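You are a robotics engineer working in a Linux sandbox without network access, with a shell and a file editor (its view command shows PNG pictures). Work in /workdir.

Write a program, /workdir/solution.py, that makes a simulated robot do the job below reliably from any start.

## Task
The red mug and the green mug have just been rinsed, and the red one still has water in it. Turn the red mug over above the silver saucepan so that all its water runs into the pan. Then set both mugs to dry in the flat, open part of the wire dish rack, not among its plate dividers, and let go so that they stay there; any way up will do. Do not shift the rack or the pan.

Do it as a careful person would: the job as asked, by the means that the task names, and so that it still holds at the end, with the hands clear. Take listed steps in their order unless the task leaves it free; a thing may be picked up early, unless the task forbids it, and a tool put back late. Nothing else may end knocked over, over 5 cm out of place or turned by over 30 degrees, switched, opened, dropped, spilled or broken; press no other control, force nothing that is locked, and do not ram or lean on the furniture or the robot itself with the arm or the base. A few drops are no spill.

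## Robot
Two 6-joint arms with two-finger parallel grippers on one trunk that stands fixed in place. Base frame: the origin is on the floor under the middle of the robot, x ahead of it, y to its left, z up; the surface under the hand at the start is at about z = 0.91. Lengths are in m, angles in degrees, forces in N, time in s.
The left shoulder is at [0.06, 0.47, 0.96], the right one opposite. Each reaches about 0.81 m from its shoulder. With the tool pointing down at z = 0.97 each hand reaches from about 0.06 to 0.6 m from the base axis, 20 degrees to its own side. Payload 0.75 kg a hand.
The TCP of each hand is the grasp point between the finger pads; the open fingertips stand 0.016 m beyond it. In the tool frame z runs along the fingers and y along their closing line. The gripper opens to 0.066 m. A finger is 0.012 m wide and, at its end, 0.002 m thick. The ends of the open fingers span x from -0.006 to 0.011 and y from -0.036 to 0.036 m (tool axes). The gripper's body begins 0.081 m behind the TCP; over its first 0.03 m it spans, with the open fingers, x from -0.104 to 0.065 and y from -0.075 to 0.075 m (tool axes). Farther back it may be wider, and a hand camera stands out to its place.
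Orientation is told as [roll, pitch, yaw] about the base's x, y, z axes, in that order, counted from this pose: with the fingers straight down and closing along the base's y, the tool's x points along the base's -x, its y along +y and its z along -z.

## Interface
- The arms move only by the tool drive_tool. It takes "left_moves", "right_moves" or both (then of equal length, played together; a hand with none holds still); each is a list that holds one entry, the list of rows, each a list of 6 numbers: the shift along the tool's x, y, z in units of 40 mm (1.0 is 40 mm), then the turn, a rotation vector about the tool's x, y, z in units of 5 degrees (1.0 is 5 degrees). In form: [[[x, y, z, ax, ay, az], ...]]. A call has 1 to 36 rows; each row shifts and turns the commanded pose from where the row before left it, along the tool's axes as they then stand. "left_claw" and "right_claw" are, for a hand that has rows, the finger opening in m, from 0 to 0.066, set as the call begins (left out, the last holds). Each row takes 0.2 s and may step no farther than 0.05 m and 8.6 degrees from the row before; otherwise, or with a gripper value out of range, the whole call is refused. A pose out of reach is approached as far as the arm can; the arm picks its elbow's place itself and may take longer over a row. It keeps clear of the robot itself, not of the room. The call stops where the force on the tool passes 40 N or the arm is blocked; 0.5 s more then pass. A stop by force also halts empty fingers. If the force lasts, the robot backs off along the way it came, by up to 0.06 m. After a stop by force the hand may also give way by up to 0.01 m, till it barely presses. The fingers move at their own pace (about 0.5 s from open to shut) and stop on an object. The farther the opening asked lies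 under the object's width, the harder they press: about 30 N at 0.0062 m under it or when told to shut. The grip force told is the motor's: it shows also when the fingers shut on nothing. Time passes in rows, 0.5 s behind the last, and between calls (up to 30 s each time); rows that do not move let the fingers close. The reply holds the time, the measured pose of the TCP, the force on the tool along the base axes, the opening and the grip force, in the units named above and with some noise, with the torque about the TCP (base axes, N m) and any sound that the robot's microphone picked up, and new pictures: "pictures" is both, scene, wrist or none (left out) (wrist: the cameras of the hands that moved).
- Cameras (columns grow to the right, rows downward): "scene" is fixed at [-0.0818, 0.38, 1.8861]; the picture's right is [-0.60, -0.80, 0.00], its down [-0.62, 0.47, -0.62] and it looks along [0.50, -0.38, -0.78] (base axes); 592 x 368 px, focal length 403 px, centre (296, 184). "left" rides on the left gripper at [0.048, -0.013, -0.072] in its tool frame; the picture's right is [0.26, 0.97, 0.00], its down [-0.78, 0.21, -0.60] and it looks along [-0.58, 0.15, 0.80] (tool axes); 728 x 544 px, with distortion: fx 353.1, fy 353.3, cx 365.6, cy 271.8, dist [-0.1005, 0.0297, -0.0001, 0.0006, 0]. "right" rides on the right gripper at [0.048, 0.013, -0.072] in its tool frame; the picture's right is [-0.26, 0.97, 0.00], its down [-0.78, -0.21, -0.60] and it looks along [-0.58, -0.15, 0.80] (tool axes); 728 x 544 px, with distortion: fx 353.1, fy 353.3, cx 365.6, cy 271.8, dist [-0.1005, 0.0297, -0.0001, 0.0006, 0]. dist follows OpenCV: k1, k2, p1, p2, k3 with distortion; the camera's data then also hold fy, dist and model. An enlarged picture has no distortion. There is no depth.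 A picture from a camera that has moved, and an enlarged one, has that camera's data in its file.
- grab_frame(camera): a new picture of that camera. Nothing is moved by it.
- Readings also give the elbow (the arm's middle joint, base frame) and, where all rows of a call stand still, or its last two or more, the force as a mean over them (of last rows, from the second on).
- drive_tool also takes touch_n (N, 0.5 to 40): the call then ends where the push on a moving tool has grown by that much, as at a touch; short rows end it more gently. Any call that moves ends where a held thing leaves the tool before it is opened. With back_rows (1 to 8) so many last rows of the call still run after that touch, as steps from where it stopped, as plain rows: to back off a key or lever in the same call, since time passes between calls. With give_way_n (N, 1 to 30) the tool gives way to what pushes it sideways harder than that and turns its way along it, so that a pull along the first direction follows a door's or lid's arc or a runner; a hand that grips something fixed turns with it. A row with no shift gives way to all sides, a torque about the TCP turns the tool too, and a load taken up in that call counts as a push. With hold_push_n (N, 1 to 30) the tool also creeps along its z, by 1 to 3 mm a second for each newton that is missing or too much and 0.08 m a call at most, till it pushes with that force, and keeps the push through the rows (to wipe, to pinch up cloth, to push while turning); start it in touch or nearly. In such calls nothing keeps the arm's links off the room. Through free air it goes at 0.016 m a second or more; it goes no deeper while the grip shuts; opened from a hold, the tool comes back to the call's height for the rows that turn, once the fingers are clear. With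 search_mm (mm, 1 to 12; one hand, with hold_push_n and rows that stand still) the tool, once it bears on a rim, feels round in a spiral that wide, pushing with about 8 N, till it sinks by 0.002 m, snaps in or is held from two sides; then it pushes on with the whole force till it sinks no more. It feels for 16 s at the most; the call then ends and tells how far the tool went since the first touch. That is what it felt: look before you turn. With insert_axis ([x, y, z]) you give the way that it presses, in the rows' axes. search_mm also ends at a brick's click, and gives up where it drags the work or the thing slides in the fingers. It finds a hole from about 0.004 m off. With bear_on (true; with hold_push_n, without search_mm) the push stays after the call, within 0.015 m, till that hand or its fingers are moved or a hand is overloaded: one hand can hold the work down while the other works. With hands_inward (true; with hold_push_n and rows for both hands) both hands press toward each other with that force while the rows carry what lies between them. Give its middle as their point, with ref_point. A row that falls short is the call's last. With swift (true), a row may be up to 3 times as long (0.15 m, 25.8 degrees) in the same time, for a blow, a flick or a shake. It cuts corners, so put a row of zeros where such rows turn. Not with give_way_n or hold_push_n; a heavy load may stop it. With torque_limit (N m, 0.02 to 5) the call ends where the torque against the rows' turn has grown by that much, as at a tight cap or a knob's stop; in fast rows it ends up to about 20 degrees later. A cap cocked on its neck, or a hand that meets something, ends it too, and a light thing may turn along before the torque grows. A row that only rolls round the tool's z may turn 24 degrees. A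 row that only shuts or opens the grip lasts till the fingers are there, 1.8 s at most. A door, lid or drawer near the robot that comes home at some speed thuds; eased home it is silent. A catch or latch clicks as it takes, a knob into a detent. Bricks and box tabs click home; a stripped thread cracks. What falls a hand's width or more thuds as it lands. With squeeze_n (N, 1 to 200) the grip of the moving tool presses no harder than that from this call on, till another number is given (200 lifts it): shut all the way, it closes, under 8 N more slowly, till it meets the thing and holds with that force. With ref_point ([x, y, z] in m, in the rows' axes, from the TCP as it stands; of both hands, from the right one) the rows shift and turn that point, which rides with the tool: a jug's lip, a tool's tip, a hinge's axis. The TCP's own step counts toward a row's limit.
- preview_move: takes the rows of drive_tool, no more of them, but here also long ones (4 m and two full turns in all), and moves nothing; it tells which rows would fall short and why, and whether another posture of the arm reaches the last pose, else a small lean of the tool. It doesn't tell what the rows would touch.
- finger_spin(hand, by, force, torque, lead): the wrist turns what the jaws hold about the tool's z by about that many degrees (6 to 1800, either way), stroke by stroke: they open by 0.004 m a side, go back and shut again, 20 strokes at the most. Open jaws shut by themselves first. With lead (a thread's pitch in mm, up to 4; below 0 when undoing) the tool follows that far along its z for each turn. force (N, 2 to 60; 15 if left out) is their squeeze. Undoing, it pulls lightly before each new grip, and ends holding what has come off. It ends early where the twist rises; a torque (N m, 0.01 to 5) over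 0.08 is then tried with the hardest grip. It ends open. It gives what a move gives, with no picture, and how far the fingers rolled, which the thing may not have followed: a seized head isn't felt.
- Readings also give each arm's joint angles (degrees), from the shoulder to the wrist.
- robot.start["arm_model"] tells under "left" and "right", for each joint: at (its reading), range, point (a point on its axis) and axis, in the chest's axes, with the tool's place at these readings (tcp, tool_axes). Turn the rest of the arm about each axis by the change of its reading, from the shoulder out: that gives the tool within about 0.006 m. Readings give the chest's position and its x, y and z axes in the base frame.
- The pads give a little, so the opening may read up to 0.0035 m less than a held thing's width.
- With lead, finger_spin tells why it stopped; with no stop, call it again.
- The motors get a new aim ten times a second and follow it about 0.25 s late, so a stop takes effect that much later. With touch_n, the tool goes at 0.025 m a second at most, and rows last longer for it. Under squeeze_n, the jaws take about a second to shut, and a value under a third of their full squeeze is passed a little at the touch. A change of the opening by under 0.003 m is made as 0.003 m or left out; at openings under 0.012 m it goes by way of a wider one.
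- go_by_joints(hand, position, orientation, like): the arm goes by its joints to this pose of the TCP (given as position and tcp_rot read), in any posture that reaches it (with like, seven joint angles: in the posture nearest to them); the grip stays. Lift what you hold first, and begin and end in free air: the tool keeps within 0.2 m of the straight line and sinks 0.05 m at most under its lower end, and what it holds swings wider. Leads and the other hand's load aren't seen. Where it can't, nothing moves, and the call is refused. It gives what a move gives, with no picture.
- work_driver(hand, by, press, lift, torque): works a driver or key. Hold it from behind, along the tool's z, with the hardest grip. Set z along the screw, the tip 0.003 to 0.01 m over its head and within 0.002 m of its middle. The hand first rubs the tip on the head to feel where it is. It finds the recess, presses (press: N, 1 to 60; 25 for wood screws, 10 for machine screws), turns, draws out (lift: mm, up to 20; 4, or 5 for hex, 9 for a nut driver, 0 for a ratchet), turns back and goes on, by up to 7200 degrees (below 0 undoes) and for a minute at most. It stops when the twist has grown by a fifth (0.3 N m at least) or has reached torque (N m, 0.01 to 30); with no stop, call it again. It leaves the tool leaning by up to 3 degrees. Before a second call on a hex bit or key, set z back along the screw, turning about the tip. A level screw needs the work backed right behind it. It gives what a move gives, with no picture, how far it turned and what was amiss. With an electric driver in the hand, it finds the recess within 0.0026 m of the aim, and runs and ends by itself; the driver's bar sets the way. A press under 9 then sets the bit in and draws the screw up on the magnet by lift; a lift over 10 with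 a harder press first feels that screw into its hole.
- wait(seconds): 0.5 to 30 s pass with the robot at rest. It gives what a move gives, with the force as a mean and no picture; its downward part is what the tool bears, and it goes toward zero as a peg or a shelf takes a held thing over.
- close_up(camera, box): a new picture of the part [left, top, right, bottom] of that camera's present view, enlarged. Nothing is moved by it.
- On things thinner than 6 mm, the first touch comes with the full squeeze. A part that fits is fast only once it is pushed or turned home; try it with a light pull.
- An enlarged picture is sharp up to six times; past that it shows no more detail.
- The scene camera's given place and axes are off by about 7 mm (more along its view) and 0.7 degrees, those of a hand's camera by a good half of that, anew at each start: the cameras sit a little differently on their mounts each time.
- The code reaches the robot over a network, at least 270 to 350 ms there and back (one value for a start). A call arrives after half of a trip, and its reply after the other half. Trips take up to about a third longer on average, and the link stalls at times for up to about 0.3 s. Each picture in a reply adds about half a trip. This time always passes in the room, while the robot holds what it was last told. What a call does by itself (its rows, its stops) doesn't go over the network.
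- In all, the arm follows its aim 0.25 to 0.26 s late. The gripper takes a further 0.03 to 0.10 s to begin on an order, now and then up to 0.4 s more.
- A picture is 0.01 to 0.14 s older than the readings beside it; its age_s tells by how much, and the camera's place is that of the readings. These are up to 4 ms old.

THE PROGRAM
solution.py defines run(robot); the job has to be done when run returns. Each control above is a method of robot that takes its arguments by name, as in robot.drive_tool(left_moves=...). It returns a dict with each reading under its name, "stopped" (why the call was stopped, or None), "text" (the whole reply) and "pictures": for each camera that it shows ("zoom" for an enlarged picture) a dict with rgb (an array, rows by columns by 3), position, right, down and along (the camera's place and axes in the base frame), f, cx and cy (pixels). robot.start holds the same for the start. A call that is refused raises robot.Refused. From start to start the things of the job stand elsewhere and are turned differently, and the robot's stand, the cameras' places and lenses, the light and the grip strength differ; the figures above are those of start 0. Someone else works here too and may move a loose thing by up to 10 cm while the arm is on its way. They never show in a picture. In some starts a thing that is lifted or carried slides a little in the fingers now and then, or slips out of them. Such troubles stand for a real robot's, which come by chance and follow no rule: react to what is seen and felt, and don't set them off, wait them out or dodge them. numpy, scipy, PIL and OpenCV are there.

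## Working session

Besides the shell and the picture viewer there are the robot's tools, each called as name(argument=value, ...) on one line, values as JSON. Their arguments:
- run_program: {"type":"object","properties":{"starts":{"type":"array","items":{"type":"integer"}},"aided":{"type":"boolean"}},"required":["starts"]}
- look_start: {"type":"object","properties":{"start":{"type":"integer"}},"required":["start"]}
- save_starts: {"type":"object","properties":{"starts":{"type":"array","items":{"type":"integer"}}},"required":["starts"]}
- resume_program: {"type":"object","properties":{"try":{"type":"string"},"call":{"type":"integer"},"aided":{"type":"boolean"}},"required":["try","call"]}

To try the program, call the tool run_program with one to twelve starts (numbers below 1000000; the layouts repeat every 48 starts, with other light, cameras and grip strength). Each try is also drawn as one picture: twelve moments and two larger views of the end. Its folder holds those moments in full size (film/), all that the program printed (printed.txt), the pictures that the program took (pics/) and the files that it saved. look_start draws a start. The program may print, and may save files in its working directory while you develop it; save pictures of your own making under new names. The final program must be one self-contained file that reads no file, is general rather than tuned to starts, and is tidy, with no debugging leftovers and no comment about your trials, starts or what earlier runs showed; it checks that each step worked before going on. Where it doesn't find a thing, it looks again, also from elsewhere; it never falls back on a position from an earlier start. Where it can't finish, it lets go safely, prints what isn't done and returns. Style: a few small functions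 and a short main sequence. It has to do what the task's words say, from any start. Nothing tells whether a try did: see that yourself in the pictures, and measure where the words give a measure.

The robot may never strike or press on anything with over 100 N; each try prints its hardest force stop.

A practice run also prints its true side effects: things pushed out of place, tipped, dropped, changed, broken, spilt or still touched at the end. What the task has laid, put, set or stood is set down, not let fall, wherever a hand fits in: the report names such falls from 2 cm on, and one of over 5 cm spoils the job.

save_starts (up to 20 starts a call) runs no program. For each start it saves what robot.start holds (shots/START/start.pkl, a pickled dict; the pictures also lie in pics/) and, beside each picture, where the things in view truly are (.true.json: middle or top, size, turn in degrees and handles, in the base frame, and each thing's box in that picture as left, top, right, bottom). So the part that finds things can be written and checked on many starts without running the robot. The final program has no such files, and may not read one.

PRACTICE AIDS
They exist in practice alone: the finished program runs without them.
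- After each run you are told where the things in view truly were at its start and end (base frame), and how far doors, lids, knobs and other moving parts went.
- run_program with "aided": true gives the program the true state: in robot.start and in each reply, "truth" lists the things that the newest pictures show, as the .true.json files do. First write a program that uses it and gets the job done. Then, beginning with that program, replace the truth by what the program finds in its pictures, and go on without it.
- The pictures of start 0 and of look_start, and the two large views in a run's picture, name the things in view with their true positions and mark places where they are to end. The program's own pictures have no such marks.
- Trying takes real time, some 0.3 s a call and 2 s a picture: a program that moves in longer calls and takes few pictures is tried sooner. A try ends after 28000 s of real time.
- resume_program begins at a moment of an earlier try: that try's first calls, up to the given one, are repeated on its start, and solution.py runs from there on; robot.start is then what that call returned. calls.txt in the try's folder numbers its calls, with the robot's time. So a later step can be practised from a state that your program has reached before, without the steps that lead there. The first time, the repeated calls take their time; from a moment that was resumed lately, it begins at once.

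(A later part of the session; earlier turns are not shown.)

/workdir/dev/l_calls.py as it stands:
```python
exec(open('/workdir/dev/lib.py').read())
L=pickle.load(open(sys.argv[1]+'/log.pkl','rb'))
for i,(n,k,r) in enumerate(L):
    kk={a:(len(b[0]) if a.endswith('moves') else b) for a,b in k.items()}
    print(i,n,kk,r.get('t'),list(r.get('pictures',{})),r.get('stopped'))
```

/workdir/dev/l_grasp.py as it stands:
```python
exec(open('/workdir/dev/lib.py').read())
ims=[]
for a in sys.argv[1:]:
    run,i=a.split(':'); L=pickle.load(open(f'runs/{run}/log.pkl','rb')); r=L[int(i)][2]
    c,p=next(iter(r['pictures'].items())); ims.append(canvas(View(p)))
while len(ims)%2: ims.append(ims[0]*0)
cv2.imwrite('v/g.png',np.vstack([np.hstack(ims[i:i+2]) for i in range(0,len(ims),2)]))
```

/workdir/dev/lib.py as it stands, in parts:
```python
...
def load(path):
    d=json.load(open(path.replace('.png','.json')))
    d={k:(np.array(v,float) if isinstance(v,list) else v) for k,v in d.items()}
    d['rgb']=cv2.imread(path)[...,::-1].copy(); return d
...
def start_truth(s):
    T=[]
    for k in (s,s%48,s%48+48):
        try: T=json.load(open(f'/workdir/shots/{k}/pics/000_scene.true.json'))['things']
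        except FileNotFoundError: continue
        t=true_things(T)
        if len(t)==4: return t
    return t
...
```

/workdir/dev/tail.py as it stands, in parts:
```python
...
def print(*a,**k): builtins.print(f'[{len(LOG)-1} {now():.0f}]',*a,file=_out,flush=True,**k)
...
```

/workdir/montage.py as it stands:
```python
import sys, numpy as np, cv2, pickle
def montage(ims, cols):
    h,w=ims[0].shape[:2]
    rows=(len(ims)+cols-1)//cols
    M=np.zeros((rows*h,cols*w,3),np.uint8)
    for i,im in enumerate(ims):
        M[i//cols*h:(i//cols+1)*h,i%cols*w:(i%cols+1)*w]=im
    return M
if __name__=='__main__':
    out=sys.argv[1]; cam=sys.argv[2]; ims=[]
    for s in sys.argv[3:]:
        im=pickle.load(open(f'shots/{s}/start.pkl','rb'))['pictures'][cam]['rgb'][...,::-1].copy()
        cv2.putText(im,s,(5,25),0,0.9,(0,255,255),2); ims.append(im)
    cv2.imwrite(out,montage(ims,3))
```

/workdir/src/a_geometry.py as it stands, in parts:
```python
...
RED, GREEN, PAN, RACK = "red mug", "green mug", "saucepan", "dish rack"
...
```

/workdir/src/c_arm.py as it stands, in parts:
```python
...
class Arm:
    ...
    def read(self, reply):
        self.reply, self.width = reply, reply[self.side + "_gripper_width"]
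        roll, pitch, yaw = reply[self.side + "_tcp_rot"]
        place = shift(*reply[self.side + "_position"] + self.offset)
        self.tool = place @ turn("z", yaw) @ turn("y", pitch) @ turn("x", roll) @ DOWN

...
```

View /workdir/v/g.png

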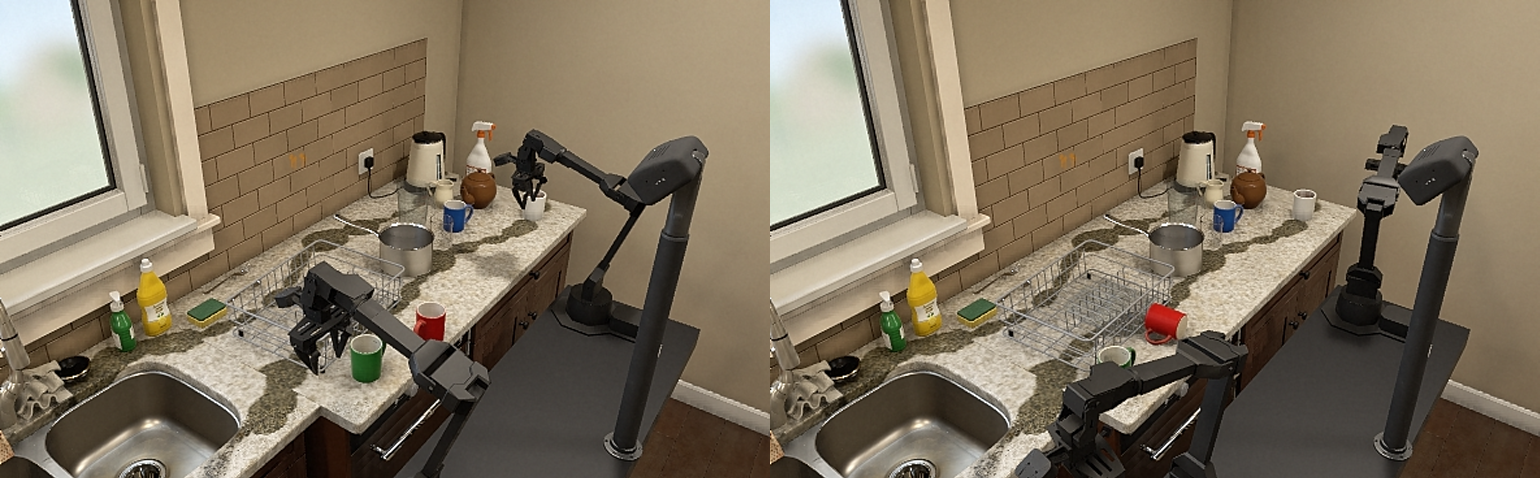

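```bash
cd /workdir; python - <<'EOF'
exec(open('/workdir/dev/lib.py').read())
import os
S=sorted(int(s) for s in os.listdir('shots'))
for s in S:
    d=json.load(open(f'shots/{s}/pics/000_scene.json')); t=start_truth(s)
    print(s,np.round(d['position'],2),round(d['f']),np.round(t[RED][:2,3],2) if RED in t else '',np.round(t[GREEN][:2,3],2) if GREEN in t else '',end=' | ' if s%2==0 else '\n')
print()
for d in sorted(glob.glob('runs/025*')+glob.glob('runs/020*')):
    L=pickle.load(open(d+'/log.pkl','rb')); print(d,np.round(L[0][2]['pictures']['scene']['position'],2))
EOF
```

```text
0 [-0.08  0.38  1.89] 403 [0.38 0.12] [0.34 0.29] | 1 [0.64 0.73 1.69] 396 [ 0.36 -0.03] [0.38 0.13]
2 [ 0.47 -0.64  1.92] 498 [0.44 0.01] [0.42 0.18] | 3 [0.6  0.65 1.77] 381 [ 0.3  -0.02] [0.37 0.27]
4 [0.04 0.45 1.93] 388 [0.36 0.01] [0.41 0.29] | 5 [0.45 0.71 1.79] 351 [ 0.31 -0.05] [0.38 0.13]
6 [0.96 0.68 1.76] 434 [ 0.39 -0.11] [0.45 0.25] | 7 [ 0.24 -0.51  1.93] 506 [0.37 0.  ] [0.44 0.13]
8 [0.81 0.55 1.91] 355 [0.37 0.07] [0.4  0.25] | 9 [0.52 0.55 1.91] 333 [0.4  0.01] [0.4 0.3]
10 [ 0.95 -0.66  1.86] 376 [0.51 0.03] [0.55 0.17] | 11 [ 0.61 -0.86  1.66] 498 [ 0.37 -0.08] [0.38 0.08]
12 [ 0.48 -0.78  1.77] 491 [ 0.38 -0.2 ] [0.38 0.17] | 13 [0.94 0.67 1.77] 398 [0.34 0.  ] [0.39 0.23]
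14 [ 0.87 -0.71  1.63] 489 [ 0.37 -0.03] [0.33 0.2 ] | 15 [0.97 0.61 1.74] 379 [ 0.35 -0.12] [0.28 0.24]
16 [0.39 0.62 1.88] 382 [ 0.37 -0.08] [0.44 0.22] | 17 [0.8  0.68 1.73] 468 [ 0.36 -0.12] [0.41 0.23]
18 [-0.33  0.69  1.95] 506 [0.39 0.06] [0.33 0.29] | 19 [-0.1   0.5   1.84] 387 [0.35 0.  ] [0.34 0.23]
20 [ 0.14 -0.77  2.16] 506 [0.32 0.  ] [0.28 0.29] | 21 [0.02 0.48 1.85] 408 [ 0.41 -0.03] [0.41 0.13]
22 [0.47 0.62 1.92] 339 [0.38 0.01] [0.44 0.28] | 23 [0.45 0.6  1.93] 334 [0.35 0.01] [0.28 0.25]
24 [0.95 0.5  1.83] 465 [ 0.37 -0.03] [0.37 0.19] | 25 [0.56 0.71 1.73] 334 [0.36 0.01] [0.36 0.23]
26 [ 0.22 -0.57  1.89] 500 [ 0.42 -0.11] [0.37 0.26] | 27 [0.35 0.76 2.2 ] 491 [0.3  0.02] [0.37 0.19]
28 [ 0.59 -0.74  1.79] 494 [ 0.45 -0.11] [0.37 0.15] | 29 [ 0.88 -0.79  1.75] 354 [ 0.38 -0.12] [0.42 0.18]
30 [0.89 0.89 2.1 ] 506 [ 0.28 -0.12] [0.32 0.23] | 31 [ 0.07 -0.69  1.7 ] 439 [0.32 0.14] [0.38 0.3 ]
32 [ 0.45 -0.64  1.82] 406 [0.32 0.03] [0.38 0.28] | 33 [-0.05  0.37  1.88] 355 [ 0.28 -0.04] [0.31 0.29]
34 [ 0.33 -0.65  1.87] 506 [ 0.3 -0.1] [0.38 0.21] | 35 [0.87 0.73 1.72] 373 [ 0.42 -0.07] [0.38 0.24]
36 [0.01 0.6  1.77] 359 [0.37 0.06] [0.36 0.2 ] | 37 [0.48 0.74 1.82] 393 [ 0.36 -0.1 ] [0.38 0.22]
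38 [ 0.25 -0.5   1.94] 493 [0.49 0.04] [0.47 0.26] | 39 [ 0.66 -0.55  1.93] 393 [ 0.37 -0.14] [0.34 0.  ]
40 [ 0.14 -0.71  1.81] 506 [ 0.32 -0.06] [0.33 0.14] | 41 [-0.08  0.38  1.87] 380 [0.32 0.07] [0.32 0.21]
42 [ 0.08 -0.59  1.8 ] 401 [0.35 0.07] [0.31 0.19] | 43 [0.6  0.68 1.81] 340 [0.32 0.1 ] [0.35 0.27]
44 [ 0.89 -0.67  1.7 ] 385 [ 0.36 -0.11] [0.37 0.2 ] | 45 [0.86 0.59 1.82] 506 [0.4  0.03] [0.37 0.19]
46 [-0.17  0.67  2.08] 456 [ 0.44 -0.08] [0.38 0.25] | 47 [0.3  0.6  1.91] 341 [ 0.36 -0.13] [0.32 0.27]
48 [0.32 0.59 1.87] 350 [0.38 0.12] [0.34 0.29] | 49 [ 0.45 -0.68  1.79] 417 [ 0.36 -0.03] [0.38 0.13]
50 [ 0.16 -0.46  1.96] 506 [0.44 0.01] [0.42 0.18] | 51 [0.7  0.66 1.7 ] 412 [ 0.3  -0.02] [0.37 0.27]
52 [ 0.71 -0.8   1.72] 505 [0.36 0.01] [0.41 0.29] | 53 [ 0.88 -0.62  1.74] 398 [ 0.31 -0.05] [0.38 0.13]
54 [ 0.61 -0.8   1.77] 437 [ 0.39 -0.11] [0.45 0.25] | 55 [0.77 0.69 1.72] 380 [0.37 0.  ] [0.44 0.13]
56 [-0.08  0.45  1.78] 386 [0.37 0.07] [0.4  0.25] | 57 [ 0.53 -0.7   1.78] 430 [0.4  0.01] [0.4 0.3]
58 [ 0.86 -0.75  1.8 ] 408 [0.51 0.03] [0.55 0.17] | 59 [ 0.77 -0.76  1.77] 392 [ 0.37 -0.08] [0.38 0.08]
60 [0.24 0.71 1.81] 418 [ 0.38 -0.2 ] [0.38 0.17] | 61 [0.21 0.55 1.97] 401 [0.34 0.  ] [0.39 0.23]
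62 [ 0.62 -0.77  2.2 ] 506 [ 0.37 -0.03] [0.33 0.2 ] | 63 [ 0.67 -0.52  1.99] 336 [ 0.35 -0.12] [0.28 0.24]
64 [0.35 0.56 1.92] 383 [ 0.37 -0.08] [0.44 0.22] | 65 [ 0.65 -0.56  1.9 ] 370 [ 0.36 -0.12] [0.41 0.23]
66 [ 0.77 -0.8   1.63] 473 [0.39 0.06] [0.33 0.29] | 67 [ 0.54 -0.78  1.78] 438 [0.35 0.  ] [0.34 0.23]
68 [ 0.65 -0.49  1.92] 396 [0.32 0.  ] [0.28 0.29] | 69 [0.97 0.45 1.81] 412 [ 0.41 -0.03] [0.41 0.13]
70 [0.69 0.74 1.77] 346 [0.38 0.01] [0.44 0.28] | 71 [ 0.09 -0.68  1.78] 418 [0.35 0.01] [0.28 0.25]
72 [0.94 0.63 1.72] 472 [ 0.37 -0.03] [0.37 0.19] | 73 [ 0.11 -0.53  1.87] 495 [0.36 0.01] [0.36 0.23]
74 [0.16 0.44 1.96] 355 [ 0.42 -0.11] [0.37 0.26] | 75 [ 0.32 -0.57  1.9 ] 506 [0.3  0.02] [0.37 0.19]
76 [0.69 0.84 2.17] 506 [ 0.45 -0.11] [0.37 0.15] | 77 [0.92 0.81 1.69] 464 [ 0.38 -0.12] [0.42 0.18]
78 [ 0.61 -0.87  1.65] 497 [ 0.28 -0.12] [0.32 0.23] | 79 [ 0.13 -0.7   1.73] 418 [0.32 0.14] [0.38 0.3 ]
80 [-0.25  0.44  1.71] 444 [0.32 0.03] [0.38 0.28] | 81 [ 0.6  -0.75  1.68] 490 [ 0.28 -0.04] [0.31 0.29]
82 [-0.04  0.43  1.88] 421 [ 0.3 -0.1] [0.38 0.21] | 83 [-0.07  0.66  2.18] 460 [ 0.42 -0.07] [0.38 0.24]
84 [0.63 0.78 1.68] 325 [0.37 0.06] [0.36 0.2 ] | 85 [0.7  0.7  1.81] 418 [ 0.36 -0.1 ] [0.38 0.22]
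86 [-0.34  0.75  1.83] 506 [0.49 0.04] [0.47 0.26] | 87 [ 0.8  -0.93  2.03] 506 [ 0.37 -0.14] [0.34 0.  ]
88 [ 0.59 -0.81  1.68] 440 [ 0.32 -0.06] [0.33 0.14] | 89 [-0.22  0.78  1.98] 506 [0.32 0.07] [0.32 0.21]
90 [0.01 0.39 1.91] 408 [0.35 0.07] [0.31 0.19] | 91 [ 0.66 -0.77  1.69] 476 [0.32 0.1 ] [0.35 0.27]
92 [ 0.49 -0.76  1.74] 458 [ 0.36 -0.11] [0.37 0.2 ] | 93 [0.41 0.69 1.85] 408 [0.4  0.03] [0.37 0.19]
94 [ 0.97 -0.31  1.92] 365 [ 0.44 -0.08] [0.38 0.25] | 95 [ 0.   -0.64  1.71] 444 [ 0.36 -0.13] [0.32 0.27]
96 [ 0.6  -0.65  1.76] 461 [0.38 0.12] [0.34 0.29] | 97 [0.01 0.39 1.92] 404 [ 0.36 -0.03] [0.38 0.13]
98 [ 0.25 -0.86  2.15] 506 [0.44 0.01] [0.42 0.18] | 99 [ 0.71 -0.71  1.63] 417 [ 0.3  -0.02] [0.37 0.27]

runs/020_start1009 [0.02 0.5  1.86]
runs/020_start1011 [0.95 0.5  1.66]
runs/020_start1013 [ 0.03 -0.61  1.75]
runs/020_start1018 [ 1.06 -0.6   1.84]
runs/020_start1020 [0.83 1.01 1.97]
runs/020_start1022 [ 0.7  -0.59  1.87]
runs/020_start1027 [-0.01  0.65  1.77]
runs/020_start1033 [ 0.39 -0.59  1.89]
runs/020_start1039 [0.43 0.54 1.91]
runs/020_start1041 [0.59 0.63 1.82]
runs/020_start1048 [ 0.17 -0.57  1.94]
runs/020_start1054 [0.34 0.53 1.95]
runs/025_start1108 [ 0.11 -0.63  1.83]
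runs/025_start1110 [0.88 0.8  1.65]
runs/025_start1112 [ 0.24 -0.8   2.17]
runs/025_start1114 [ 0.88 -0.82  1.7 ]
runs/025_start1115 [0.08 0.49 1.91]
runs/025_start1117 [-0.42  1.25  2.01]
runs/025_start1119 [-0.19  0.62  1.7 ]
runs/025_start1121 [0.79 0.59 1.82]
runs/025_start1122 [-0.12  0.43  1.8 ]
runs/025_start1124 [-0.1  -1.    1.79]
runs/025_start1128 [0.04 0.49 1.88]
runs/025_start1150 [ 0.38 -0.71  1.8 ]
```

```bash
cd /workdir; cut -c1-210 runs/025_start1150/out.txt | grep -n "" | sed -n '52,80p'; python dev/l_calls.py runs/025_start1150 | grep -n grab_frame | sed -n '12,24p'
```

```text
52:[114 295] locate green mug 0.11 (0.624 0.225 0.934 h24 t0) T(0.637 0.243 0.933 h22 t0) tilt0 m=(97, 174)
53:[115 295] locate red mug 0.11 (0.463 -0.120 0.949 h-165 t90) T[0.469, -0.16, 0.941] yaw-165.0 tilt89 mine [ 0.459 -0.17   0.941] axis -75 m=(85, 174)
54:[118 310] locate red mug 0.12 (0.454 -0.098 0.949 h-167 t90) T[0.469, -0.16, 0.941] yaw-165.0 tilt89 mine [ 0.449 -0.148  0.939] axis -77 m=(153, 211)
55:[118 310] plan [ 0.9  0.6  0.8  2.8  3.7 -6.   2.9 -2.7  1.8] [-139.94   -0.61  -42.      0.04    2.62   -0.02    0.01 -135.74    0.02    2.96   12.1 ] 1.73
56:[118 310] plan [ 0.3  0.1  0.4  2.7  3.9  2.9  2.7 -2.3  1.3] [-53.36   0.92  35.26   0.01  20.     0.14  -0.01 -14.78   0.05  12.    24.55] 2.28
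57:[118 310] plan [ 5.6  5.8  2.7  2.7  3.4 -6.1  2.9 -2.5  1.8] [43.85  0.47 41.87  0.    0.    0.45  0.05 49.46  0.    4.85 14.81] 0.54
58:[118 310] plan [ 7.   5.7  1.7  2.6  4.6  3.9  2.7 -2.2  1.5] [-57.72   0.97  24.09   0.01   0.38   0.44   0.01  22.9    0.01   4.21  29.89] 0.43
59:[118 310] plan [-1.6  2.5  0.6  1.8  6.5  1.8  2.8  1.8 12.8] [  0.38  -0.08 -79.79  -0.38 -30.   -82.18   0.78  42.  ] 1.11
60:[118 310] plan [0.4 2.3 0.5 1.8 2.  2.3 2.6 1.7 3.4] [  0.41  -0.16 -46.8   -0.1   15.45 -50.78   0.89 -38.55] 0.39
61:[120 347] == drag right
62:[123 358]   confirm [-14.2 101.3   1.8] (0.506 -0.200 0.950 h-160 t89) m=(80, 112)
63:[123 358] Setback: the red mug has been moved
64:[126 369] locate green mug 0.11 (0.624 0.224 0.934 h23 t0) T(0.637 0.243 0.933 h22 t0) tilt0 m=(100, 173)
65:[127 369] locate red mug 0.11 (0.462 -0.120 0.949 h-164 t90) T[0.469, -0.16, 0.941] yaw-165.0 tilt89 mine [ 0.459 -0.17   0.941] axis -74 m=(88, 173)
66:[130 384] locate red mug 0.12 (0.454 -0.097 0.949 h-167 t90) T[0.469, -0.16, 0.941] yaw-165.0 tilt89 mine [ 0.449 -0.147  0.939] axis -77 m=(149, 211)
67:[130 384] plan [ 1.1  1.1  0.8  2.8  3.8 -6.1  2.9 -2.7  1.8] [-141.19   -0.48  -41.91    0.      4.92    0.      0.02 -143.66    0.01    3.89   16.54] 1.68
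68:[130 384] plan [ 0.4  0.2  0.4  2.6  2.3  0.6  2.6 -2.7  1.6] [ -5.35   0.96 -35.8    0.    18.18   0.1   -0.01 167.63   0.01  10.79  28.19] 2.40
69:[130 384] plan [ 9.6  8.2  2.5  2.8  3.7 -6.1  2.9 -2.5  1.8] [40.75  0.93 42.    0.    0.2   0.41  0.04 49.66  0.01  1.13  5.84] 0.54
70:[130 384] plan [ 9.9  7.3  1.8  2.7  4.4  3.9  2.7 -2.2  1.7] [-54.57   1.    26.06   0.     5.19   0.41   0.01  18.88   0.04   0.23  23.68] 0.51
71:[130 384] plan [-1.6  2.5  0.7  1.8  6.4  1.6  2.8  1.6 12.1] [  0.38  -0.08 -78.14  -0.04 -30.   100.46  -0.32 -42.  ] 1.09
72:[130 384] plan [0.4 2.3 0.5 1.8 2.  2.3 2.6 1.8 3.6] [  0.4   -0.17 -40.37  -0.25  15.42 -44.74   0.15 -35.09] 0.41
73:[132 419] == drag right
74:[135 429]   confirm [-14.3 101.1   2.1] (0.506 -0.199 0.950 h-160 t89) m=(82, 109)
75:[135 429] Setback: the red mug has been moved
76:[138 441] locate green mug 0.11 (0.624 0.225 0.934 h23 t0) T(0.637 0.243 0.933 h22 t0) tilt0 m=(98, 172)
77:[139 441] locate red mug 0.11 (0.462 -0.120 0.949 h-164 t90) T[0.469, -0.16, 0.941] yaw-165.0 tilt89 mine [ 0.459 -0.17   0.941] axis -74 m=(86, 173)
78:[142 456] locate red mug 0.12 (0.454 -0.099 0.949 h-167 t90) T[0.469, -0.16, 0.941] yaw-165.0 tilt89 mine [ 0.449 -0.148  0.939] axis -77 m=(148, 211)
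79:[142 456] plan [ 0.7  1.   1.3  2.5  3.7 -6.1  2.9 -2.7  1.8] [-138.77   -0.96  -42.      0.04    5.31    0.01    0.02 -147.06    0.02    9.     29.6 ] 2.09
80:[142 456] plan [ 0.5  0.2  0.2  2.7  2.1  0.7  2.6 -2.7  1.8] [ -2.71   0.51 -36.39   0.     2.49   0.1   -0.01 170.     0.04  10.39  25.06] 2.32
46:45 grab_frame {'camera': 'right'} None ['right'] None
61:60 grab_frame {'camera': 'right'} None ['right'] None
64:63 grab_frame {'camera': 'right'} None ['right'] None
68:67 grab_frame {'camera': 'right'} None ['right'] None
70:69 grab_frame {'camera': 'right'} None ['right'] None
78:77 grab_frame {'camera': 'scene'} None ['scene'] None
82:81 grab_frame {'camera': 'left'} None ['left'] None
84:83 grab_frame {'camera': 'left'} None ['left'] None
86:85 grab_frame {'camera': 'left'} None ['left'] None
89:88 grab_frame {'camera': 'left'} None ['left'] None
93:92 grab_frame {'camera': 'left'} None ['left'] None
100:99 grab_frame {'camera': 'left'} None ['left'] None
119:118 grab_frame {'camera': 'left'} None ['left'] None
```

```bash
cd /workdir; python dev/l_grasp.py 025_start1150:118 025_start1150:123
```

```text
(no output)
```

View /workdir/v/g.png

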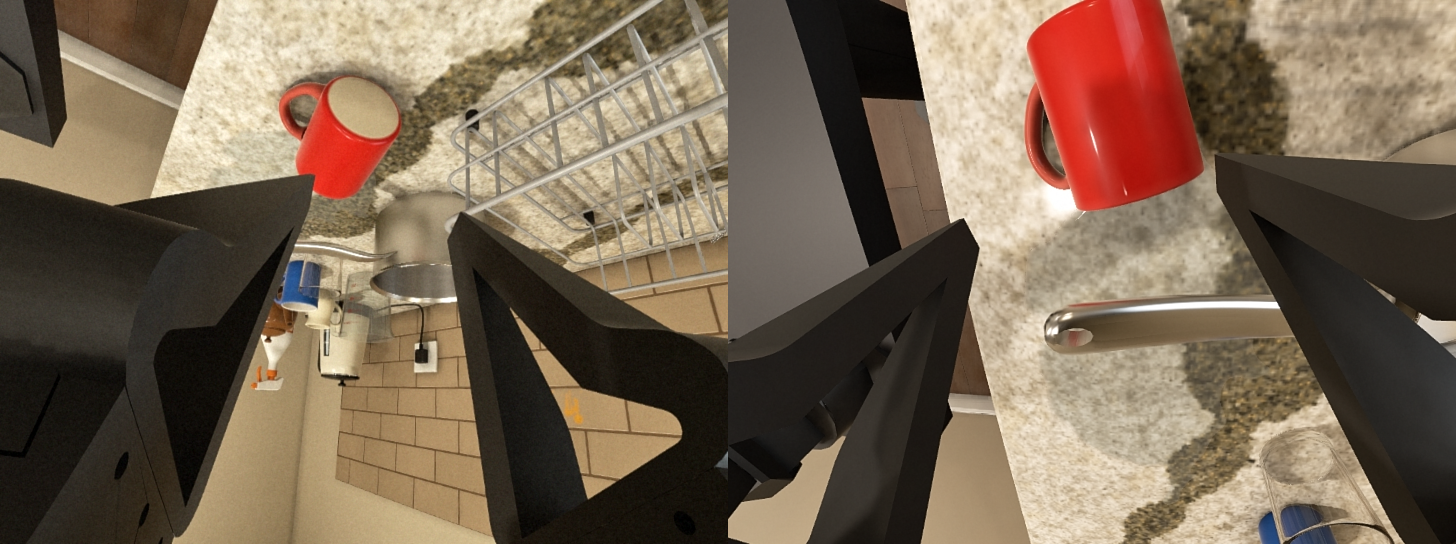

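```bash
cd /workdir; cat dev/l_slips.py; python dev/l_slips.py 2>&1 | tail -70 | cut -c1-170
```

```text
exec(open('/workdir/dev/lib.py').read())
import os
for d in sorted(glob.glob('runs/01[789]*')+glob.glob('runs/020*')+glob.glob('runs/02[5-9]*')+glob.glob('runs/0[3-9]*')):
    if not os.path.exists(d+'/log.pkl'): continue
    L=pickle.load(open(d+'/log.pkl','rb')); o=[]
    for i,(n,k,r) in enumerate(L):
        for s in ('left','right'):
            if k.get(s+'_claw')==0.0:
                w=[f"{r[s+'_gripper_width']*1000:.1f}/{r[s+'_gripper_force']:.0f}N"]; z0=r[s+'_position'][2]; t0=r['t']; last=r[s+'_gripper_width']
                for n2,k2,r2 in L[i+1:]:
                    if s+'_claw' in k2: break
                    if s+'_gripper_width' in r2 and n2=='drive_tool':
                        if abs(r2[s+'_gripper_width']-last)>0.0004: last=r2[s+'_gripper_width']; w.append(f"{last*1000:.1f}@{r2['t']-t0:.0f}")
                        if 'left the tool' in str(r2['stopped']) or last<0.0015: w.append(f"OUT(h{(r2[s+'_position'][2]-z0)*1000:.0f},t{r2['t']-t0:.1f})"); break
                o.append(s[0]+':'+' '.join(w))
    print(d[5:],' | '.join(o))
017_start0 r:5.7/30N 4.8@6 | l:4.6/30N | l:5.3/30N
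017_start1 r:5.4/20N 4.6@59 3.8@72 | l:5.1/21N | l:5.1/21N 5.7@32
017_start10 l:6.5/33N | l:4.4/33N | l:4.4/33N | l:4.9/33N | l:5.1/33N | l:4.4/33N | l:4.6/33N
017_start45 r:6.6/33N 6.2@24 | l:5.3/33N
018_start10 r:6.5/33N 5.5@55 | l:6.3/33N 5.9@11 6.3@32 | l:5.9/33N 0.0@12 OUT(h162,t12.3)
018_start12 r:5.5/32N | l:5.9/32N | l:4.7/32N
018_start14 r:6.3/26N 5.3@6 4.9@23 5.3@35 4.7@48 3.6@70 | l:6.3/26N 5.5@6 4.4@14 | l:5.1/26N 0.0@5 OUT(h98,t5.1)
018_start22 r:5.2/33N | l:4.4/33N | l:4.7/33N
018_start31 r:6.2/33N 5.7@6 5.3@14 4.7@37 4.2@47 3.6@50
018_start38 r:6.0/33N | l:6.6/33N | l:5.7/33N
018_start39 r:5.3/23N 4.8@52 | l:4.8/23N | l:6.3/24N 5.9@31
018_start40 r:5.1/33N | l:3.8/34N | l:5.1/33N
018_start43 r:6.7/32N 6.3@24 5.7@49 | l:7.6/32N 6.8@31 | l:7.4/32N
018_start46 r:5.5/33N | l:5.1/33N | l:5.7/33N 5.3@6
018_start47 r:5.0/34N | l:5.0/33N | l:5.0/33N
018_start9 r:5.4/31N | l:3.8/32N | l:5.4/31N 4.9@12
019_start0 l:4.8/30N | l:0.0/24N OUT(h82,t6.5) | l:5.0/30N | l:5.3/30N | l:0.0/21N OUT(h22,t8.1) | l:5.0/31N
019_start16 l:4.1/34N | l:0.0/26N OUT(h40,t8.0)
019_start2 l:5.5/33N | l:0.0/26N OUT(h-7,t8.1)
019_start21 l:5.2/31N | l:0.0/22N OUT(h55,t8.1)
019_start23 l:4.6/32N | l:0.0/25N OUT(h2,t7.4)
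019_start26 l:4.9/31N | l:0.0/24N OUT(h59,t8.0)
019_start29 l:5.2/31N | l:0.0/22N OUT(h31,t8.0) | l:5.2/31N | l:5.1/31N | l:0.0/22N OUT(h58,t8.0) | r:8.0/31N 5.4@4 | l:5.2/31N
019_start7 l:5.8/34N | l:0.0/24N OUT(h45,t8.1)
020_start1009 r:6.6/33N 5.9@6 5.5@13 4.7@23 | l:5.1/33N 4.7@27
020_start1011 r:5.6/24N 5.2@49 5.6@77 | l:4.8/22N
020_start1013 r:5.4/26N | l:4.9/26N | l:4.3/26N
020_start1018 r:5.2/32N 4.7@88 4.2@197
020_start1020 r:4.6/20N 3.7@50 | l:4.7/20N
020_start1022 r:5.7/33N 5.1@47 | l:6.9/33N | l:6.9/33N
020_start1027 r:4.5/34N | l:3.5/33N 4.0@29
020_start1033 r:5.3/29N 4.9@51 | l:4.6/29N | l:4.9/29N 5.3@11 4.9@29
020_start1039 r:5.0/33N 4.6@23 3.8@58 | l:3.6/33N | l:5.5/33N 0.0@4 OUT(h70,t3.8) | l:5.5/33N
020_start1041 r:6.1/33N 5.3@46 4.8@84 | l:3.6/33N | l:4.0/33N 0.0@4 OUT(h78,t4.3)
020_start1048 r:3.8/30N 0.0@3 OUT(h46,t3.2) | r:4.2/31N 3.5@41 | l:3.8/30N | l:4.9/30N
020_start1054 r:5.3/26N 4.6@95 5.0@116 4.6@131 4.0@282
025_start1108 r:6.2/32N 5.7@6 5.3@30 4.2@54 | l:4.4/34N 0.0@6 OUT(h128,t5.5) | l:5.1/33N 3.7@4 | l:4.6/33N
025_start1110 r:5.6/31N 5.2@33 4.8@47 | l:5.2/32N 4.8@26 | l:5.6/31N 5.2@6
025_start1112 r:5.3/28N 4.8@51 | l:5.3/28N | l:5.0/7N 4.6@6
025_start1114 r:5.3/29N 4.8@6 4.3@29 | l:4.8/29N 3.4@6 0.0@12 OUT(h151,t11.7) | r:5.0/29N | l:6.0/28N 4.8@12 4.3@26 | l:6.0/28N 5.3@23
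025_start1115 r:6.3/32N 5.9@50 | l:5.2/33N | l:5.5/32N
025_start1117 r:6.5/20N 0.0@5 OUT(h90,t5.0) | l:6.0/20N 5.5@6 4.4@14
025_start1119 r:4.9/27N 4.2@72 | l:3.6/27N | l:4.8/27N 4.3@49
025_start1121 r:4.8/33N | l:3.7/33N | l:6.5/33N
025_start1122 r:5.2/25N | l:5.2/26N | l:6.2/25N
025_start1124 r:5.2/31N 4.6@13 | l:5.4/31N 4.3@14 3.5@28 | l:5.3/31N
025_start1128 r:6.3/34N 5.9@6 | l:4.1/34N | l:5.2/33N
025_start1150 r:6.1/33N 5.4@12 | r:5.4/33N 0.0@5 OUT(h99,t5.0) | l:5.8/33N 5.1@6
026_start1039 l:4.3/33N 3.6@6 | l:4.1/33N 3.6@21
026_start1041 r:6.7/33N 6.3@6 5.7@15 | l:5.3/33N 4.2@21 | r:6.3/33N 5.9@21
026_start1048 r:4.9/30N 5.3@29 | l:7.0/30N 4.9@6 | r:4.2/30N | l:5.9/30N 3.5@6
026_start1108 r:6.4/33N 5.9@17 | l:4.6/33N | r:5.3/33N 3.7@6 | l:4.0/33N 4.4@32
026_start1117 r:6.5/20N 6.0@6 4.9@15 3.6@21 | l:6.0/20N 4.7@15 | r:6.5/20N 5.7@6 | l:5.5/20N 0.0@6 OUT(h117,t5.6)
026_start1150 r:5.8/33N 9.3@6 0.0@8 OUT(h144,t7.7) | l:5.1/33N 3.5@6 4.2@22 3.5@25
027_start1039 l:13.2/33N 9.1@6 8.6@18 | l:13.4/34N 9.8@6 11.5@19 12.2@20 | l:11.8/33N 9.6@6 | l:12.0/33N 9.8@6 | l:12.2/32N 9.8@6
027_start1108 l:0.0/26N | l:10.6/33N 0.0@6 OUT(h115,t5.6)
027_start1117 l:12.2/20N 10.1@6 11.7@18 12.2@20 | l:0.0/15N | l:11.7/20N 9.9@6 | l:0.0/16N | l:13.0/20N 9.9@6 10.7@17 12.5@19
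027_start1150 l:13.4/33N 0.0@5 OUT(h78,t5.0)
```

```bash
cd /workdir; for d in runs/025* runs/020* runs/018*; do echo -n "$d: "; grep -A12 "== pick_up" $d/out.txt | grep "grasp slid" | awk '{print $6"/"$12}' | grep -v "^$" | tr -d ')' | awk -F/ '{printf "%s(%s) ", $1,$2}'; echo; done | cut -c1-200 | head -40
```

```text
runs/025_start1108: tip(lean(z) tip(lean(z) tip(lean(z) tip(lean(z) tip(lean(z) tip(lean(z) tip(lean(z) 
runs/025_start1110: tip(lean(z) tip(lean(z) tip(lean(z) tip(lean(z) tip(lean(z) tip(lean(z) tip(lean(z) 
runs/025_start1112: tip(lean(z) tip(lean(z) tip(lean(z) tip(lean(z) tip(lean(z) tip(lean(z) tip(lean(z) 
runs/025_start1114: tip(lean(z) tip(lean(z) tip(lean(z) tip(lean(z) tip(lean(z) tip(lean(z) tip(lean(z) tip(lean(z) tip(lean(z) tip(lean(z) 
runs/025_start1115: tip(lean(z) tip(lean(z) tip(lean(z) tip(lean(z) tip(lean(z) tip(lean(z) tip(lean(z) 
runs/025_start1117: tip(lean(z) tip(lean(z) 
runs/025_start1119: tip(lean(z) tip(lean(z) tip(lean(z) tip(lean(z) tip(lean(z) tip(lean(z) tip(lean(z) 
runs/025_start1121: tip(lean(z) tip(lean(z) tip(lean(z) tip(lean(z) tip(lean(z) tip(lean(z) tip(lean(z) 
runs/025_start1122: tip(lean(z) tip(lean(z) tip(lean(z) tip(lean(z) tip(lean(z) tip(lean(z) 
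runs/025_start1124: tip(lean(z) tip(lean(z) tip(lean(z) tip(lean(z) tip(lean(z) tip(lean(z) tip(lean(z) 
runs/025_start1128: tip(lean(z) tip(lean(z) tip(lean(z) tip(lean(z) tip(lean(z) tip(lean(z) tip(lean(z) 
runs/025_start1150: tip(lean(z) tip(lean(z) tip(lean(z) tip(lean(z) 
runs/020_start1009: tip(lean(z) tip(lean(z) tip(lean(z) tip(lean(z) tip(lean(z) 
runs/020_start1011: tip(lean(z) tip(lean(z) tip(lean(z) tip(lean(z) tip(lean(z) 
runs/020_start1013: tip(lean(z) tip(lean(z) tip(lean(z) tip(lean(z) tip(lean(z) tip(lean(z) tip(lean(z) 
runs/020_start1018: tip(lean(z) tip(lean(z) tip(lean(z) 
runs/020_start1020: tip(lean(z) tip(lean(z) tip(lean(z) tip(lean(z) tip(lean(z) 
runs/020_start1022: tip(lean(z) tip(lean(z) tip(lean(z) tip(lean(z) tip(lean(z) tip(lean(z) tip(lean(z) 
runs/020_start1027: tip(lean(z) tip(lean(z) tip(lean(z) tip(lean(z) tip(lean(z) 
runs/020_start1033: tip(lean(z) tip(lean(z) tip(lean(z) tip(lean(z) tip(lean(z) tip(lean(z) tip(lean(z) 
runs/020_start1039: tip(lean(z) tip(lean(z) tip(lean(z) tip(lean(z) tip(lean(z) tip(lean(z) tip(lean(z) 
runs/020_start1041: tip(lean(z) tip(lean(z) tip(lean(z) tip(lean(z) tip(lean(z) 
runs/020_start1048: tip(lean(z) tip(lean(z) tip(lean(z) tip(lean(z) tip(lean(z) tip(lean(z) tip(lean(z) 
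runs/020_start1054: tip(lean(z) tip(lean(z) tip(lean(z) 
runs/018_start10: tip(lean(z) tip(lean(z) tip(lean(z) tip(lean(z) tip(lean(z) tip(lean(z) 
runs/018_start12: tip(lean(z) tip(lean(z) tip(lean(z) tip(lean(z) tip(lean(z) tip(lean(z) tip(lean(z) 
runs/018_start14: tip(lean(z) tip(lean(z) tip(lean(z) tip(lean(z) tip(lean(z) 
runs/018_start22: tip(lean(z) tip(lean(z) tip(lean(z) tip(lean(z) tip(lean(z) tip(lean(z) tip(lean(z) 
runs/018_start31: tip(lean(z) tip(lean(z) tip(lean(z) 
runs/018_start38: tip(lean(z) tip(lean(z) tip(lean(z) tip(lean(z) tip(lean(z) tip(lean(z) tip(lean(z) 
runs/018_start39: tip(lean(z) tip(lean(z) tip(lean(z) tip(lean(z) tip(lean(z) tip(lean(z) tip(lean(z) 
runs/018_start40: tip(lean(z) tip(lean(z) tip(lean(z) tip(lean(z) tip(lean(z) tip(lean(z) tip(lean(z) 
runs/018_start43: tip(lean(z) tip(lean(z) tip(lean(z) tip(lean(z) tip(lean(z) tip(lean(z) tip(lean(z) 
runs/018_start46: tip(lean(z) tip(lean(z) tip(lean(z) tip(lean(z) tip(lean(z) tip(lean(z) 
runs/018_start47: tip(lean(z) tip(lean(z) tip(lean(z) tip(lean(z) tip(lean(z) tip(lean(z) tip(lean(z) 
runs/018_start9: tip(lean(z) tip(lean(z) tip(lean(z) tip(lean(z) tip(lean(z) tip(lean(z) tip(lean(z) 
```

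```bash
cd /workdir; cat dev/t_plan.py; cat dev/x_deep.py; cat dev/l_slide.py
```

```text
exec(open('/workdir/dev/lib.py').read())
np.set_printoptions(precision=2)
class R: pass
_optimise=optimise
def optimise(rate,bounds,count,needed=0.0):
    global LEAST,BEST
    best=_optimise(rate,bounds,count,-99); margins,cost=rate(*best[:,None,None]); LEAST=min(m.min() for m in margins); BEST=best
    return best if LEAST>needed else None
for s in map(int,sys.argv[1:]):
    r=R(); r.start=pickle.load(open(f'shots/{s}/start.pkl','rb')); K=Kitchen(r); L,Rt=K.arms
    K.places=start_truth(s); K.first=dict(K.places); o=[]; t=time.time()
    p=plan_grasp(K.places[RED],K.next_use(Rt,RED)); o.append(f'pour {LEAST:.1f} lift {BEST[3]:.2f} {BEST[4]:.0f} in {(K.places[RED]@p[0]-K.places[RED])[0,3]/.036:.1f} back {BEST[-1]:.2f}' if p else 'none')
    if p is None: print(s,o); continue
    Rt.grasp=p[0]; plan_path(K.next_use(Rt,RED),-0.3); o.append(f'{LEAST:.1f}')
    def put(arm,name,uses):
        for use in uses:
            path=plan_path(use(arm,name),0.5 if arm is Rt and use==K.next_use else -0.3); o.append(f'{use.__name__[:4]} {LEAST:.1f}')
            if path is not None: K.places[name]=upright(*path[-1][:2,3],heading(path[-1]),use(arm,name).frame[2,3]); o.append(f'@{path[-1][0,3]:.2f},{path[-1][1,3]:.2f} b{BEST[3]:.2f}'); return
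    K.bound_for[RED]=RACK; put(Rt,RED,[K.next_use,K.passing])
    for name in [GREEN,RED,GREEN,RED]:
        if K.racked(K.places[name]): continue
        arms=sorted(K.arms,key=lambda arm:norm(arm.shoulder-K.places[RACK][:3,3])); o.append('| '+name[0])
        for use,arm in [(u,a) for u in (K.next_use,K.passing) for a in arms]:
            p=plan_grasp(K.places[name],use(arm,name)); o.append(f'{arm.side[0]}-{use.__name__[:4]} {LEAST:.1f}')
            if p is not None: o.append(f'b{BEST[3]:.2f} in {(K.places[name]@p[0]-K.places[name])[0,3]/.036:.1f}'); arm.grasp=p[0]; put(arm,name,[K.next_use,K.passing]); break
    print(s,*o,'OK' if K.racked(K.places[RED]) and K.racked(K.places[GREEN]) else 'FAIL','%.0fs'%(time.time()-t),flush=True)

def pinch_bounds(mug): return [(-170, 170), (-1, 1), (0, 18)]
def peek(arm,tag):
    r=arm.robot.grab_frame(camera=arm.side); m=arm.tool@inv(arm.grasp)
    c=sorted([o for o in r['truth'] if o['name']=='mug'],key=lambda o:norm(np.array(o['centre'])-apply(m,[0.019,0,0.047])[0]))
    print('  PEEK',tag,'w',arm.width,'F',arm.reply[arm.side+'_gripper_force'],'z %.0f'%((m[2,3]-COUNTER)*1000),'tilt %.0f'%tilt(m),[(((np.array(o['centre'])-apply(m,[0.019,0,0.0475])[0])*1000).round(),o['tilt'],o['yaw']) for o in c[:1]])
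def experiment(robot):
    K=Kitchen(robot); persist(survey,K)
    for name,arm in ((RED,K.arms[1]),(GREEN,K.arms[0]),(RED,K.arms[1]),(GREEN,K.arms[0])):
        for attempt in range(2):
            try:
                if fallen(K.find(name)): break
                K.inspect(arm,name); mug=K.places[name]
                plan=plan_grasp(mug,K.passing(arm,name))
                if plan is None: break
                grasp,back,pitch=plan
                mug=approach(arm,name,mug,way_in(grasp),OPEN)
                grasp=shift(z=-0.027)@grasp; print('== DEEP',name,tip(grasp))
                arm.follow([mug@grasp],metres=0.008); arm.settle(0.002)
                arm.load,arm.grasp=name,grasp
                arm.follow([arm.goal]*5,claw=0.0); peek(arm,'shut')
                path=way_up(arm,mug,back,0,pitch)
                arm.follow(path[1:]@grasp,metres=0.008); peek(arm,'up')
                arm.follow([arm.goal@turn('z',20),arm.goal],degrees=1); peek(arm,'later')
                measure_grasp(arm)
                put_down(arm,path[::-1]); break
            except Setback as e:
                print('Setback',e)
                if arm.load or 'fingers' in str(e): break
import glob,re
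for d in sorted(glob.glob('runs/018*')+glob.glob('runs/020*')+glob.glob('runs/02[5-9]*')+glob.glob('runs/0[3-9]*')):
    o=[]
    for l in open(d+'/out.txt'):
        if '== pick_up' in l: o.append('|'+l.split()[-1][0])
        if '== pour' in l: o.append('P')
        if 'left the tool' in l and 'STOP' in l: o.append('OUT')
        m=re.search(r'tip\(lean (\S+) t (\S+) r (\S+) z (\S+)\) tip\(lean (\S+) t (\S+) r (\S+) z (\S+)\) w \S+ \(\S+ \S+ (\S+) .*?\) T(\(\S+ \S+ (\S+))?',l)
        if m: o.append((f'({m[1]},{float(m[4]):.0f})' if o[-1][0]=='|' else '')+f'{m[5]},{float(m[8]):.0f}'+(f'[{(float(m[9])-float(m[11]))*1000:.0f}]' if m[11] else ''))
    print(d[5:],*o)
```

```bash
cd /workdir; python dev/l_slide.py | cut -c1-220; for d in 025_start1117 025_start1150 020_start1048 020_start1039 020_start1041 025_start1108 018_start14 018_start10; do echo $d; grep -B9 "left the tool" runs/$d/out.txt | grep plan | tail -1 | cut -c1-170; done
```

```text
018_start10 |r (35,76)32,74[-3] 31,73[-7] P 31,73[64] 30,73[-4] |l (34,76)35,76[2] 30,75[6] |l (35,76)29,76[-1] OUT
018_start12 |r (21,72)21,70[1] 19,68[0] P 19,70[73] 18,68[3] |l (24,73)21,71[-3] 21,72[-8] |l (31,75)26,74[5] 27,74[2]
018_start14 |r (26,74)22,83[6] 22,83[1] P 18,86[92] 16,86[4] 15,87[1] |l (35,76)32,77[-5] 29,74[-7] |l OUT
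018_start22 |r (31,75)32,74[-4] 33,73[-6] P 29,75[82] 30,77[-5] |l (22,73)22,73[-2] 22,73[2] |l (29,74)28,73[1] 26,73[5]
018_start31 |r (35,76)25,76[3] 20,77[-5] P 15,78[69]
018_start38 |r (35,76)31,73[3] 31,72[-2] P 29,72[56] 30,72[-2] |l (34,76)34,75[-1] 34,76[-3] |l (34,76)33,72[-1] 35,72[-6]
018_start39 |r (24,73)23,71[3] 21,71[3] P 21,71[92] 18,70[3] |l (22,73)21,70[-6] 21,70[1] |l (34,76)32,75[2] 32,74[-1]
018_start40 |r (14,71)13,70[1] 13,69[0] P 12,71[80] 12,71[-1] |l (11,70)11,70[-1] 11,69[-3] |l |l (29,75)28,74[-1] 27,71[-6]
018_start43 |r (35,76)32,75[3] 32,74[3] P 28,76[84] 26,74[1] 26,75[2] |l (34,76)34,75[-2] 34,72[0] |l |l (35,76)32,71[1] 32,71[2]
018_start46 |r (35,76)35,79[-4] 33,77[-1] P 32,74[-1] P 32,80[64] 29,75[-3] |l (28,74)29,72[10] 29,73[0] |l (35,76)31,70[-8] 30,69[-7]
018_start47 |r (32,75)31,74[-9] 31,75[-4] P 31,75[68] 29,73[-6] |l |l (15,71)15,70[0] 14,70[2] |l (22,73)20,70[-1] 20,69[0]
018_start9 |r (21,73)20,69[0] 17,66[-2] P 16,70[69] 8,71[3] 10,72[0] |l (12,70)12,68[-3] 13,70[-2] |l (24,73)22,72[2] 20,74[0]
020_start1009 |r (33,76)31,78[2] 30,76[3] P 25,76 26,77[16] |l (21,73)21,69[9] 21,70[-2]
020_start1011 |r (25,73)23,71[2] 23,71[-4] P 21,71 19,70[3] |l |l (13,70)13,67[-1] 12,67[0]
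020_start1013 |r (28,74)27,73[1] 26,72[-2] P 25,73 23,68[0] |l |l (15,71)15,70[-1] 15,68[-3] |l (18,72)17,70[-2] 17,70[-5]
020_start1018 |r (35,76)68,86[-17] 68,82[-45] P 72,86 72,88[-43] 73,87 74,89 74,88 74,87 74,88 74,89 74,87 74,87 74,86 74,88 74,90 74,86 74,88
020_start1020 |r (30,75)27,70[1] 28,71[0] P 27,70 24,76[10] 24,74[0] |l (25,74)24,72[0] 24,73[-5]
020_start1022 |r (24,73)24,72[-2] 21,70[1] P 20,71 15,72[0] |l |l (35,76)33,74[3] 33,74[1] |l (35,76)35,75[-2] 35,74[-1]
020_start1027 |r (23,73)20,68[7] 21,68[0] P 21,69 20,70[12] |l (12,70)12,68[1] 12,70[0]
020_start1033 |r (33,76)29,71[8] 28,69[-2] P 28,72 27,73[7] |l (13,70)12,68[-2] 12,66[0] |l (25,74)25,72[-1] 24,70[-1]
020_start1039 |r (35,76)30,74[10] 30,72[-4] P 24,74 21,74[4] |l (9,69)8,74[0] 8,73[-3] |l OUT |l (18,72)17,69[-1] 17,67[0]
020_start1041 |r (27,74)23,69[5] 27,72[3] P 22,73 21,72[-1] 20,69[1] |l (7,69)11,74[-2] 6,69[-3] |l OUT
020_start1048 |r OUT |r (20,72)15,70[5] 16,69[1] P 10,69 -1,78[19] 10,79[5] 12,78[6] |l (18,72)12,71[-2] 11,70[-4] |l (30,75)25,71[1] 23,70[5]
020_start1054 |r (35,76)69,86[-10] 69,84[-17] P 70,87 72,86[-21] 70,86 70,86 71,86 71,85 68,84 69,84 69,82 69,84 69,83 69,84 69,81 69,83 68,84 68,83 68,83
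025_start1108 |r (34,76)30,72[4] 30,73[3] P 29,76 26,76[0] 26,75[1] |l OUT |l (42,78)14,87 -11,75[14] -12,75[-1] |l (35,76)33,75[-2] 32,74[-1]
025_start1110 |r (24,73)22,73[-2] 22,72[0] P 19,75 14,75[-3] |l (27,74)26,72[0] 26,71[-1] |l (34,76)32,76[-4] 32,76[-3]
025_start1112 |r (35,76)31,70[13] 33,73[-1] P 30,71 30,72[11] 30,71[11] |l (34,76)31,74[2] 31,72[-3] |l (35,76)31,71[-1] 29,69[-2]
025_start1114 |r (35,76)27,72[4] 28,69[-1] P 24,75 24,69[-2] |l |l (35,76)36,73[26] OUT |r (35,76)29,72[5] 31,72[-1] |l (35,76)36,74[-9] 26,68[2] 24,70[-4] |l (35,76)33,73[-3] 33,72[0]
025_start1115 |r (35,76)31,72[-2] 33,74[0] P 31,74 24,67[7] 27,69[2] |l (16,71)15,67[-1] 16,67[-3] |l (33,76)29,72[1] 32,74[-1]
025_start1117 |r OUT |l |l (33,76)28,76[-3] 30,82[-4]
025_start1119 |r (20,72)19,72[1] 19,72[-1] P 18,74 17,72[8] |l (4,68)4,66[7] 4,65[0] |l |l (34,76)40,80[-7] 30,73[1] 30,72[2]
025_start1121 |r (26,74)26,74[0] 24,71[-4] P 23,73 23,72[7] |l |l (12,70)13,71[0] 12,68[-5] |l (30,75)29,71[-2] 27,70[1]
025_start1122 |r (35,76)37,74[7] 31,70[6] 31,74[6] P 33,78 32,74[4] |l |l (34,76)31,73[9] 33,73[-8] |l (35,76)31,75[0] 31,73[-4]
025_start1124 |r (28,74)22,68[3] 20,72[-1] P 19,73 19,71[3] |l (26,74)24,74[-3] 22,78[-2] |l (34,76)33,74[-3] 33,74[-3]
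025_start1128 |r (31,75)31,74[-7] 30,74[2] P 27,71 27,75[-3] |l (15,71)12,69[3] 10,68[-4] |l (23,73)22,72[-2] 24,70[-15]
025_start1150 |r (35,76)22,67[10] 25,70[3] |r OUT |l (23,73)18,72[10] 17,74[-1]
025_start1117
[25 88] plan [1.6 2.6 1.6 2.1 4.6 1.8 2.7 3.3 8. ] [ 14.92  -0.19  33.49   0.     7.58  79.46  23.51 122.49  49.     0.03] 1.03
025_start1150
[60 170] plan [1.1 2.4 1.6 1.6 3.1 1.7 2.7 3.4 5.7] [-19.84  -0.81  35.     0.     8.37 111.51   8.53 141.    56.54   0.15] 1.53
020_start1048
[24 83] plan [2.3 2.5 1.6 3.7 1.4 2.5 1.7 3.2 7.3] [ 55.57  -0.96  16.63   0.    12.14  67.51  41.11 123.88  42.21   0.  ] 0.85
020_start1039
[115 286] plan [2.2 1.7 1.6 2.8 1.5 2.6 6.4 1.7 3.1] [22.76  0.71 20.98  0.    9.02  0.02  0.01 53.91  0.01  0.   12.78] 1.04
020_start1041
[117 297] plan [1.3 1.9 1.6 2.7 2.  2.6 1.8 4.2 6.3] [21.01  0.49 10.54  0.01  7.66  0.02 -0.01 43.    0.    0.   16.66] 0.91
025_start1108
[80 238] plan [1.7 1.6 1.2 2.7 6.9 1.8 2.6 2.1 5.8] [ 76.34  -0.19  30.55   0.     0.19   0.14   0.01 -18.89   0.     6.35  25.34] 0.50
018_start14
[117 303] plan [ 1.   1.2  0.9  2.8  4.   2.7  7.4  7.5 11.4] [-34.12  -0.41  35.     0.03   0.05   0.01 -14.2    0.02  12.    23.93] 1.28
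018_start10
[134 340] plan [0.3 0.2 0.3 2.7] [-0.02 -0.01 19.47  0.02 11.99 21.06] 0.93Traceback (most recent call last):
  File "/workdir/dev/l_slide.py", line 9, in <module>
    if m: o.append((f'({m[1]},{float(m[4]):.0f})' if o[-1][0]=='|' else '')+f'{m[5]},{float(m[8]):.0f}'+(f'[{(float(m[9])-float(m[11]))*1000:.0f}]' if m[11] else ''))
                                                     ~^^^^
IndexError: list index out of range
```

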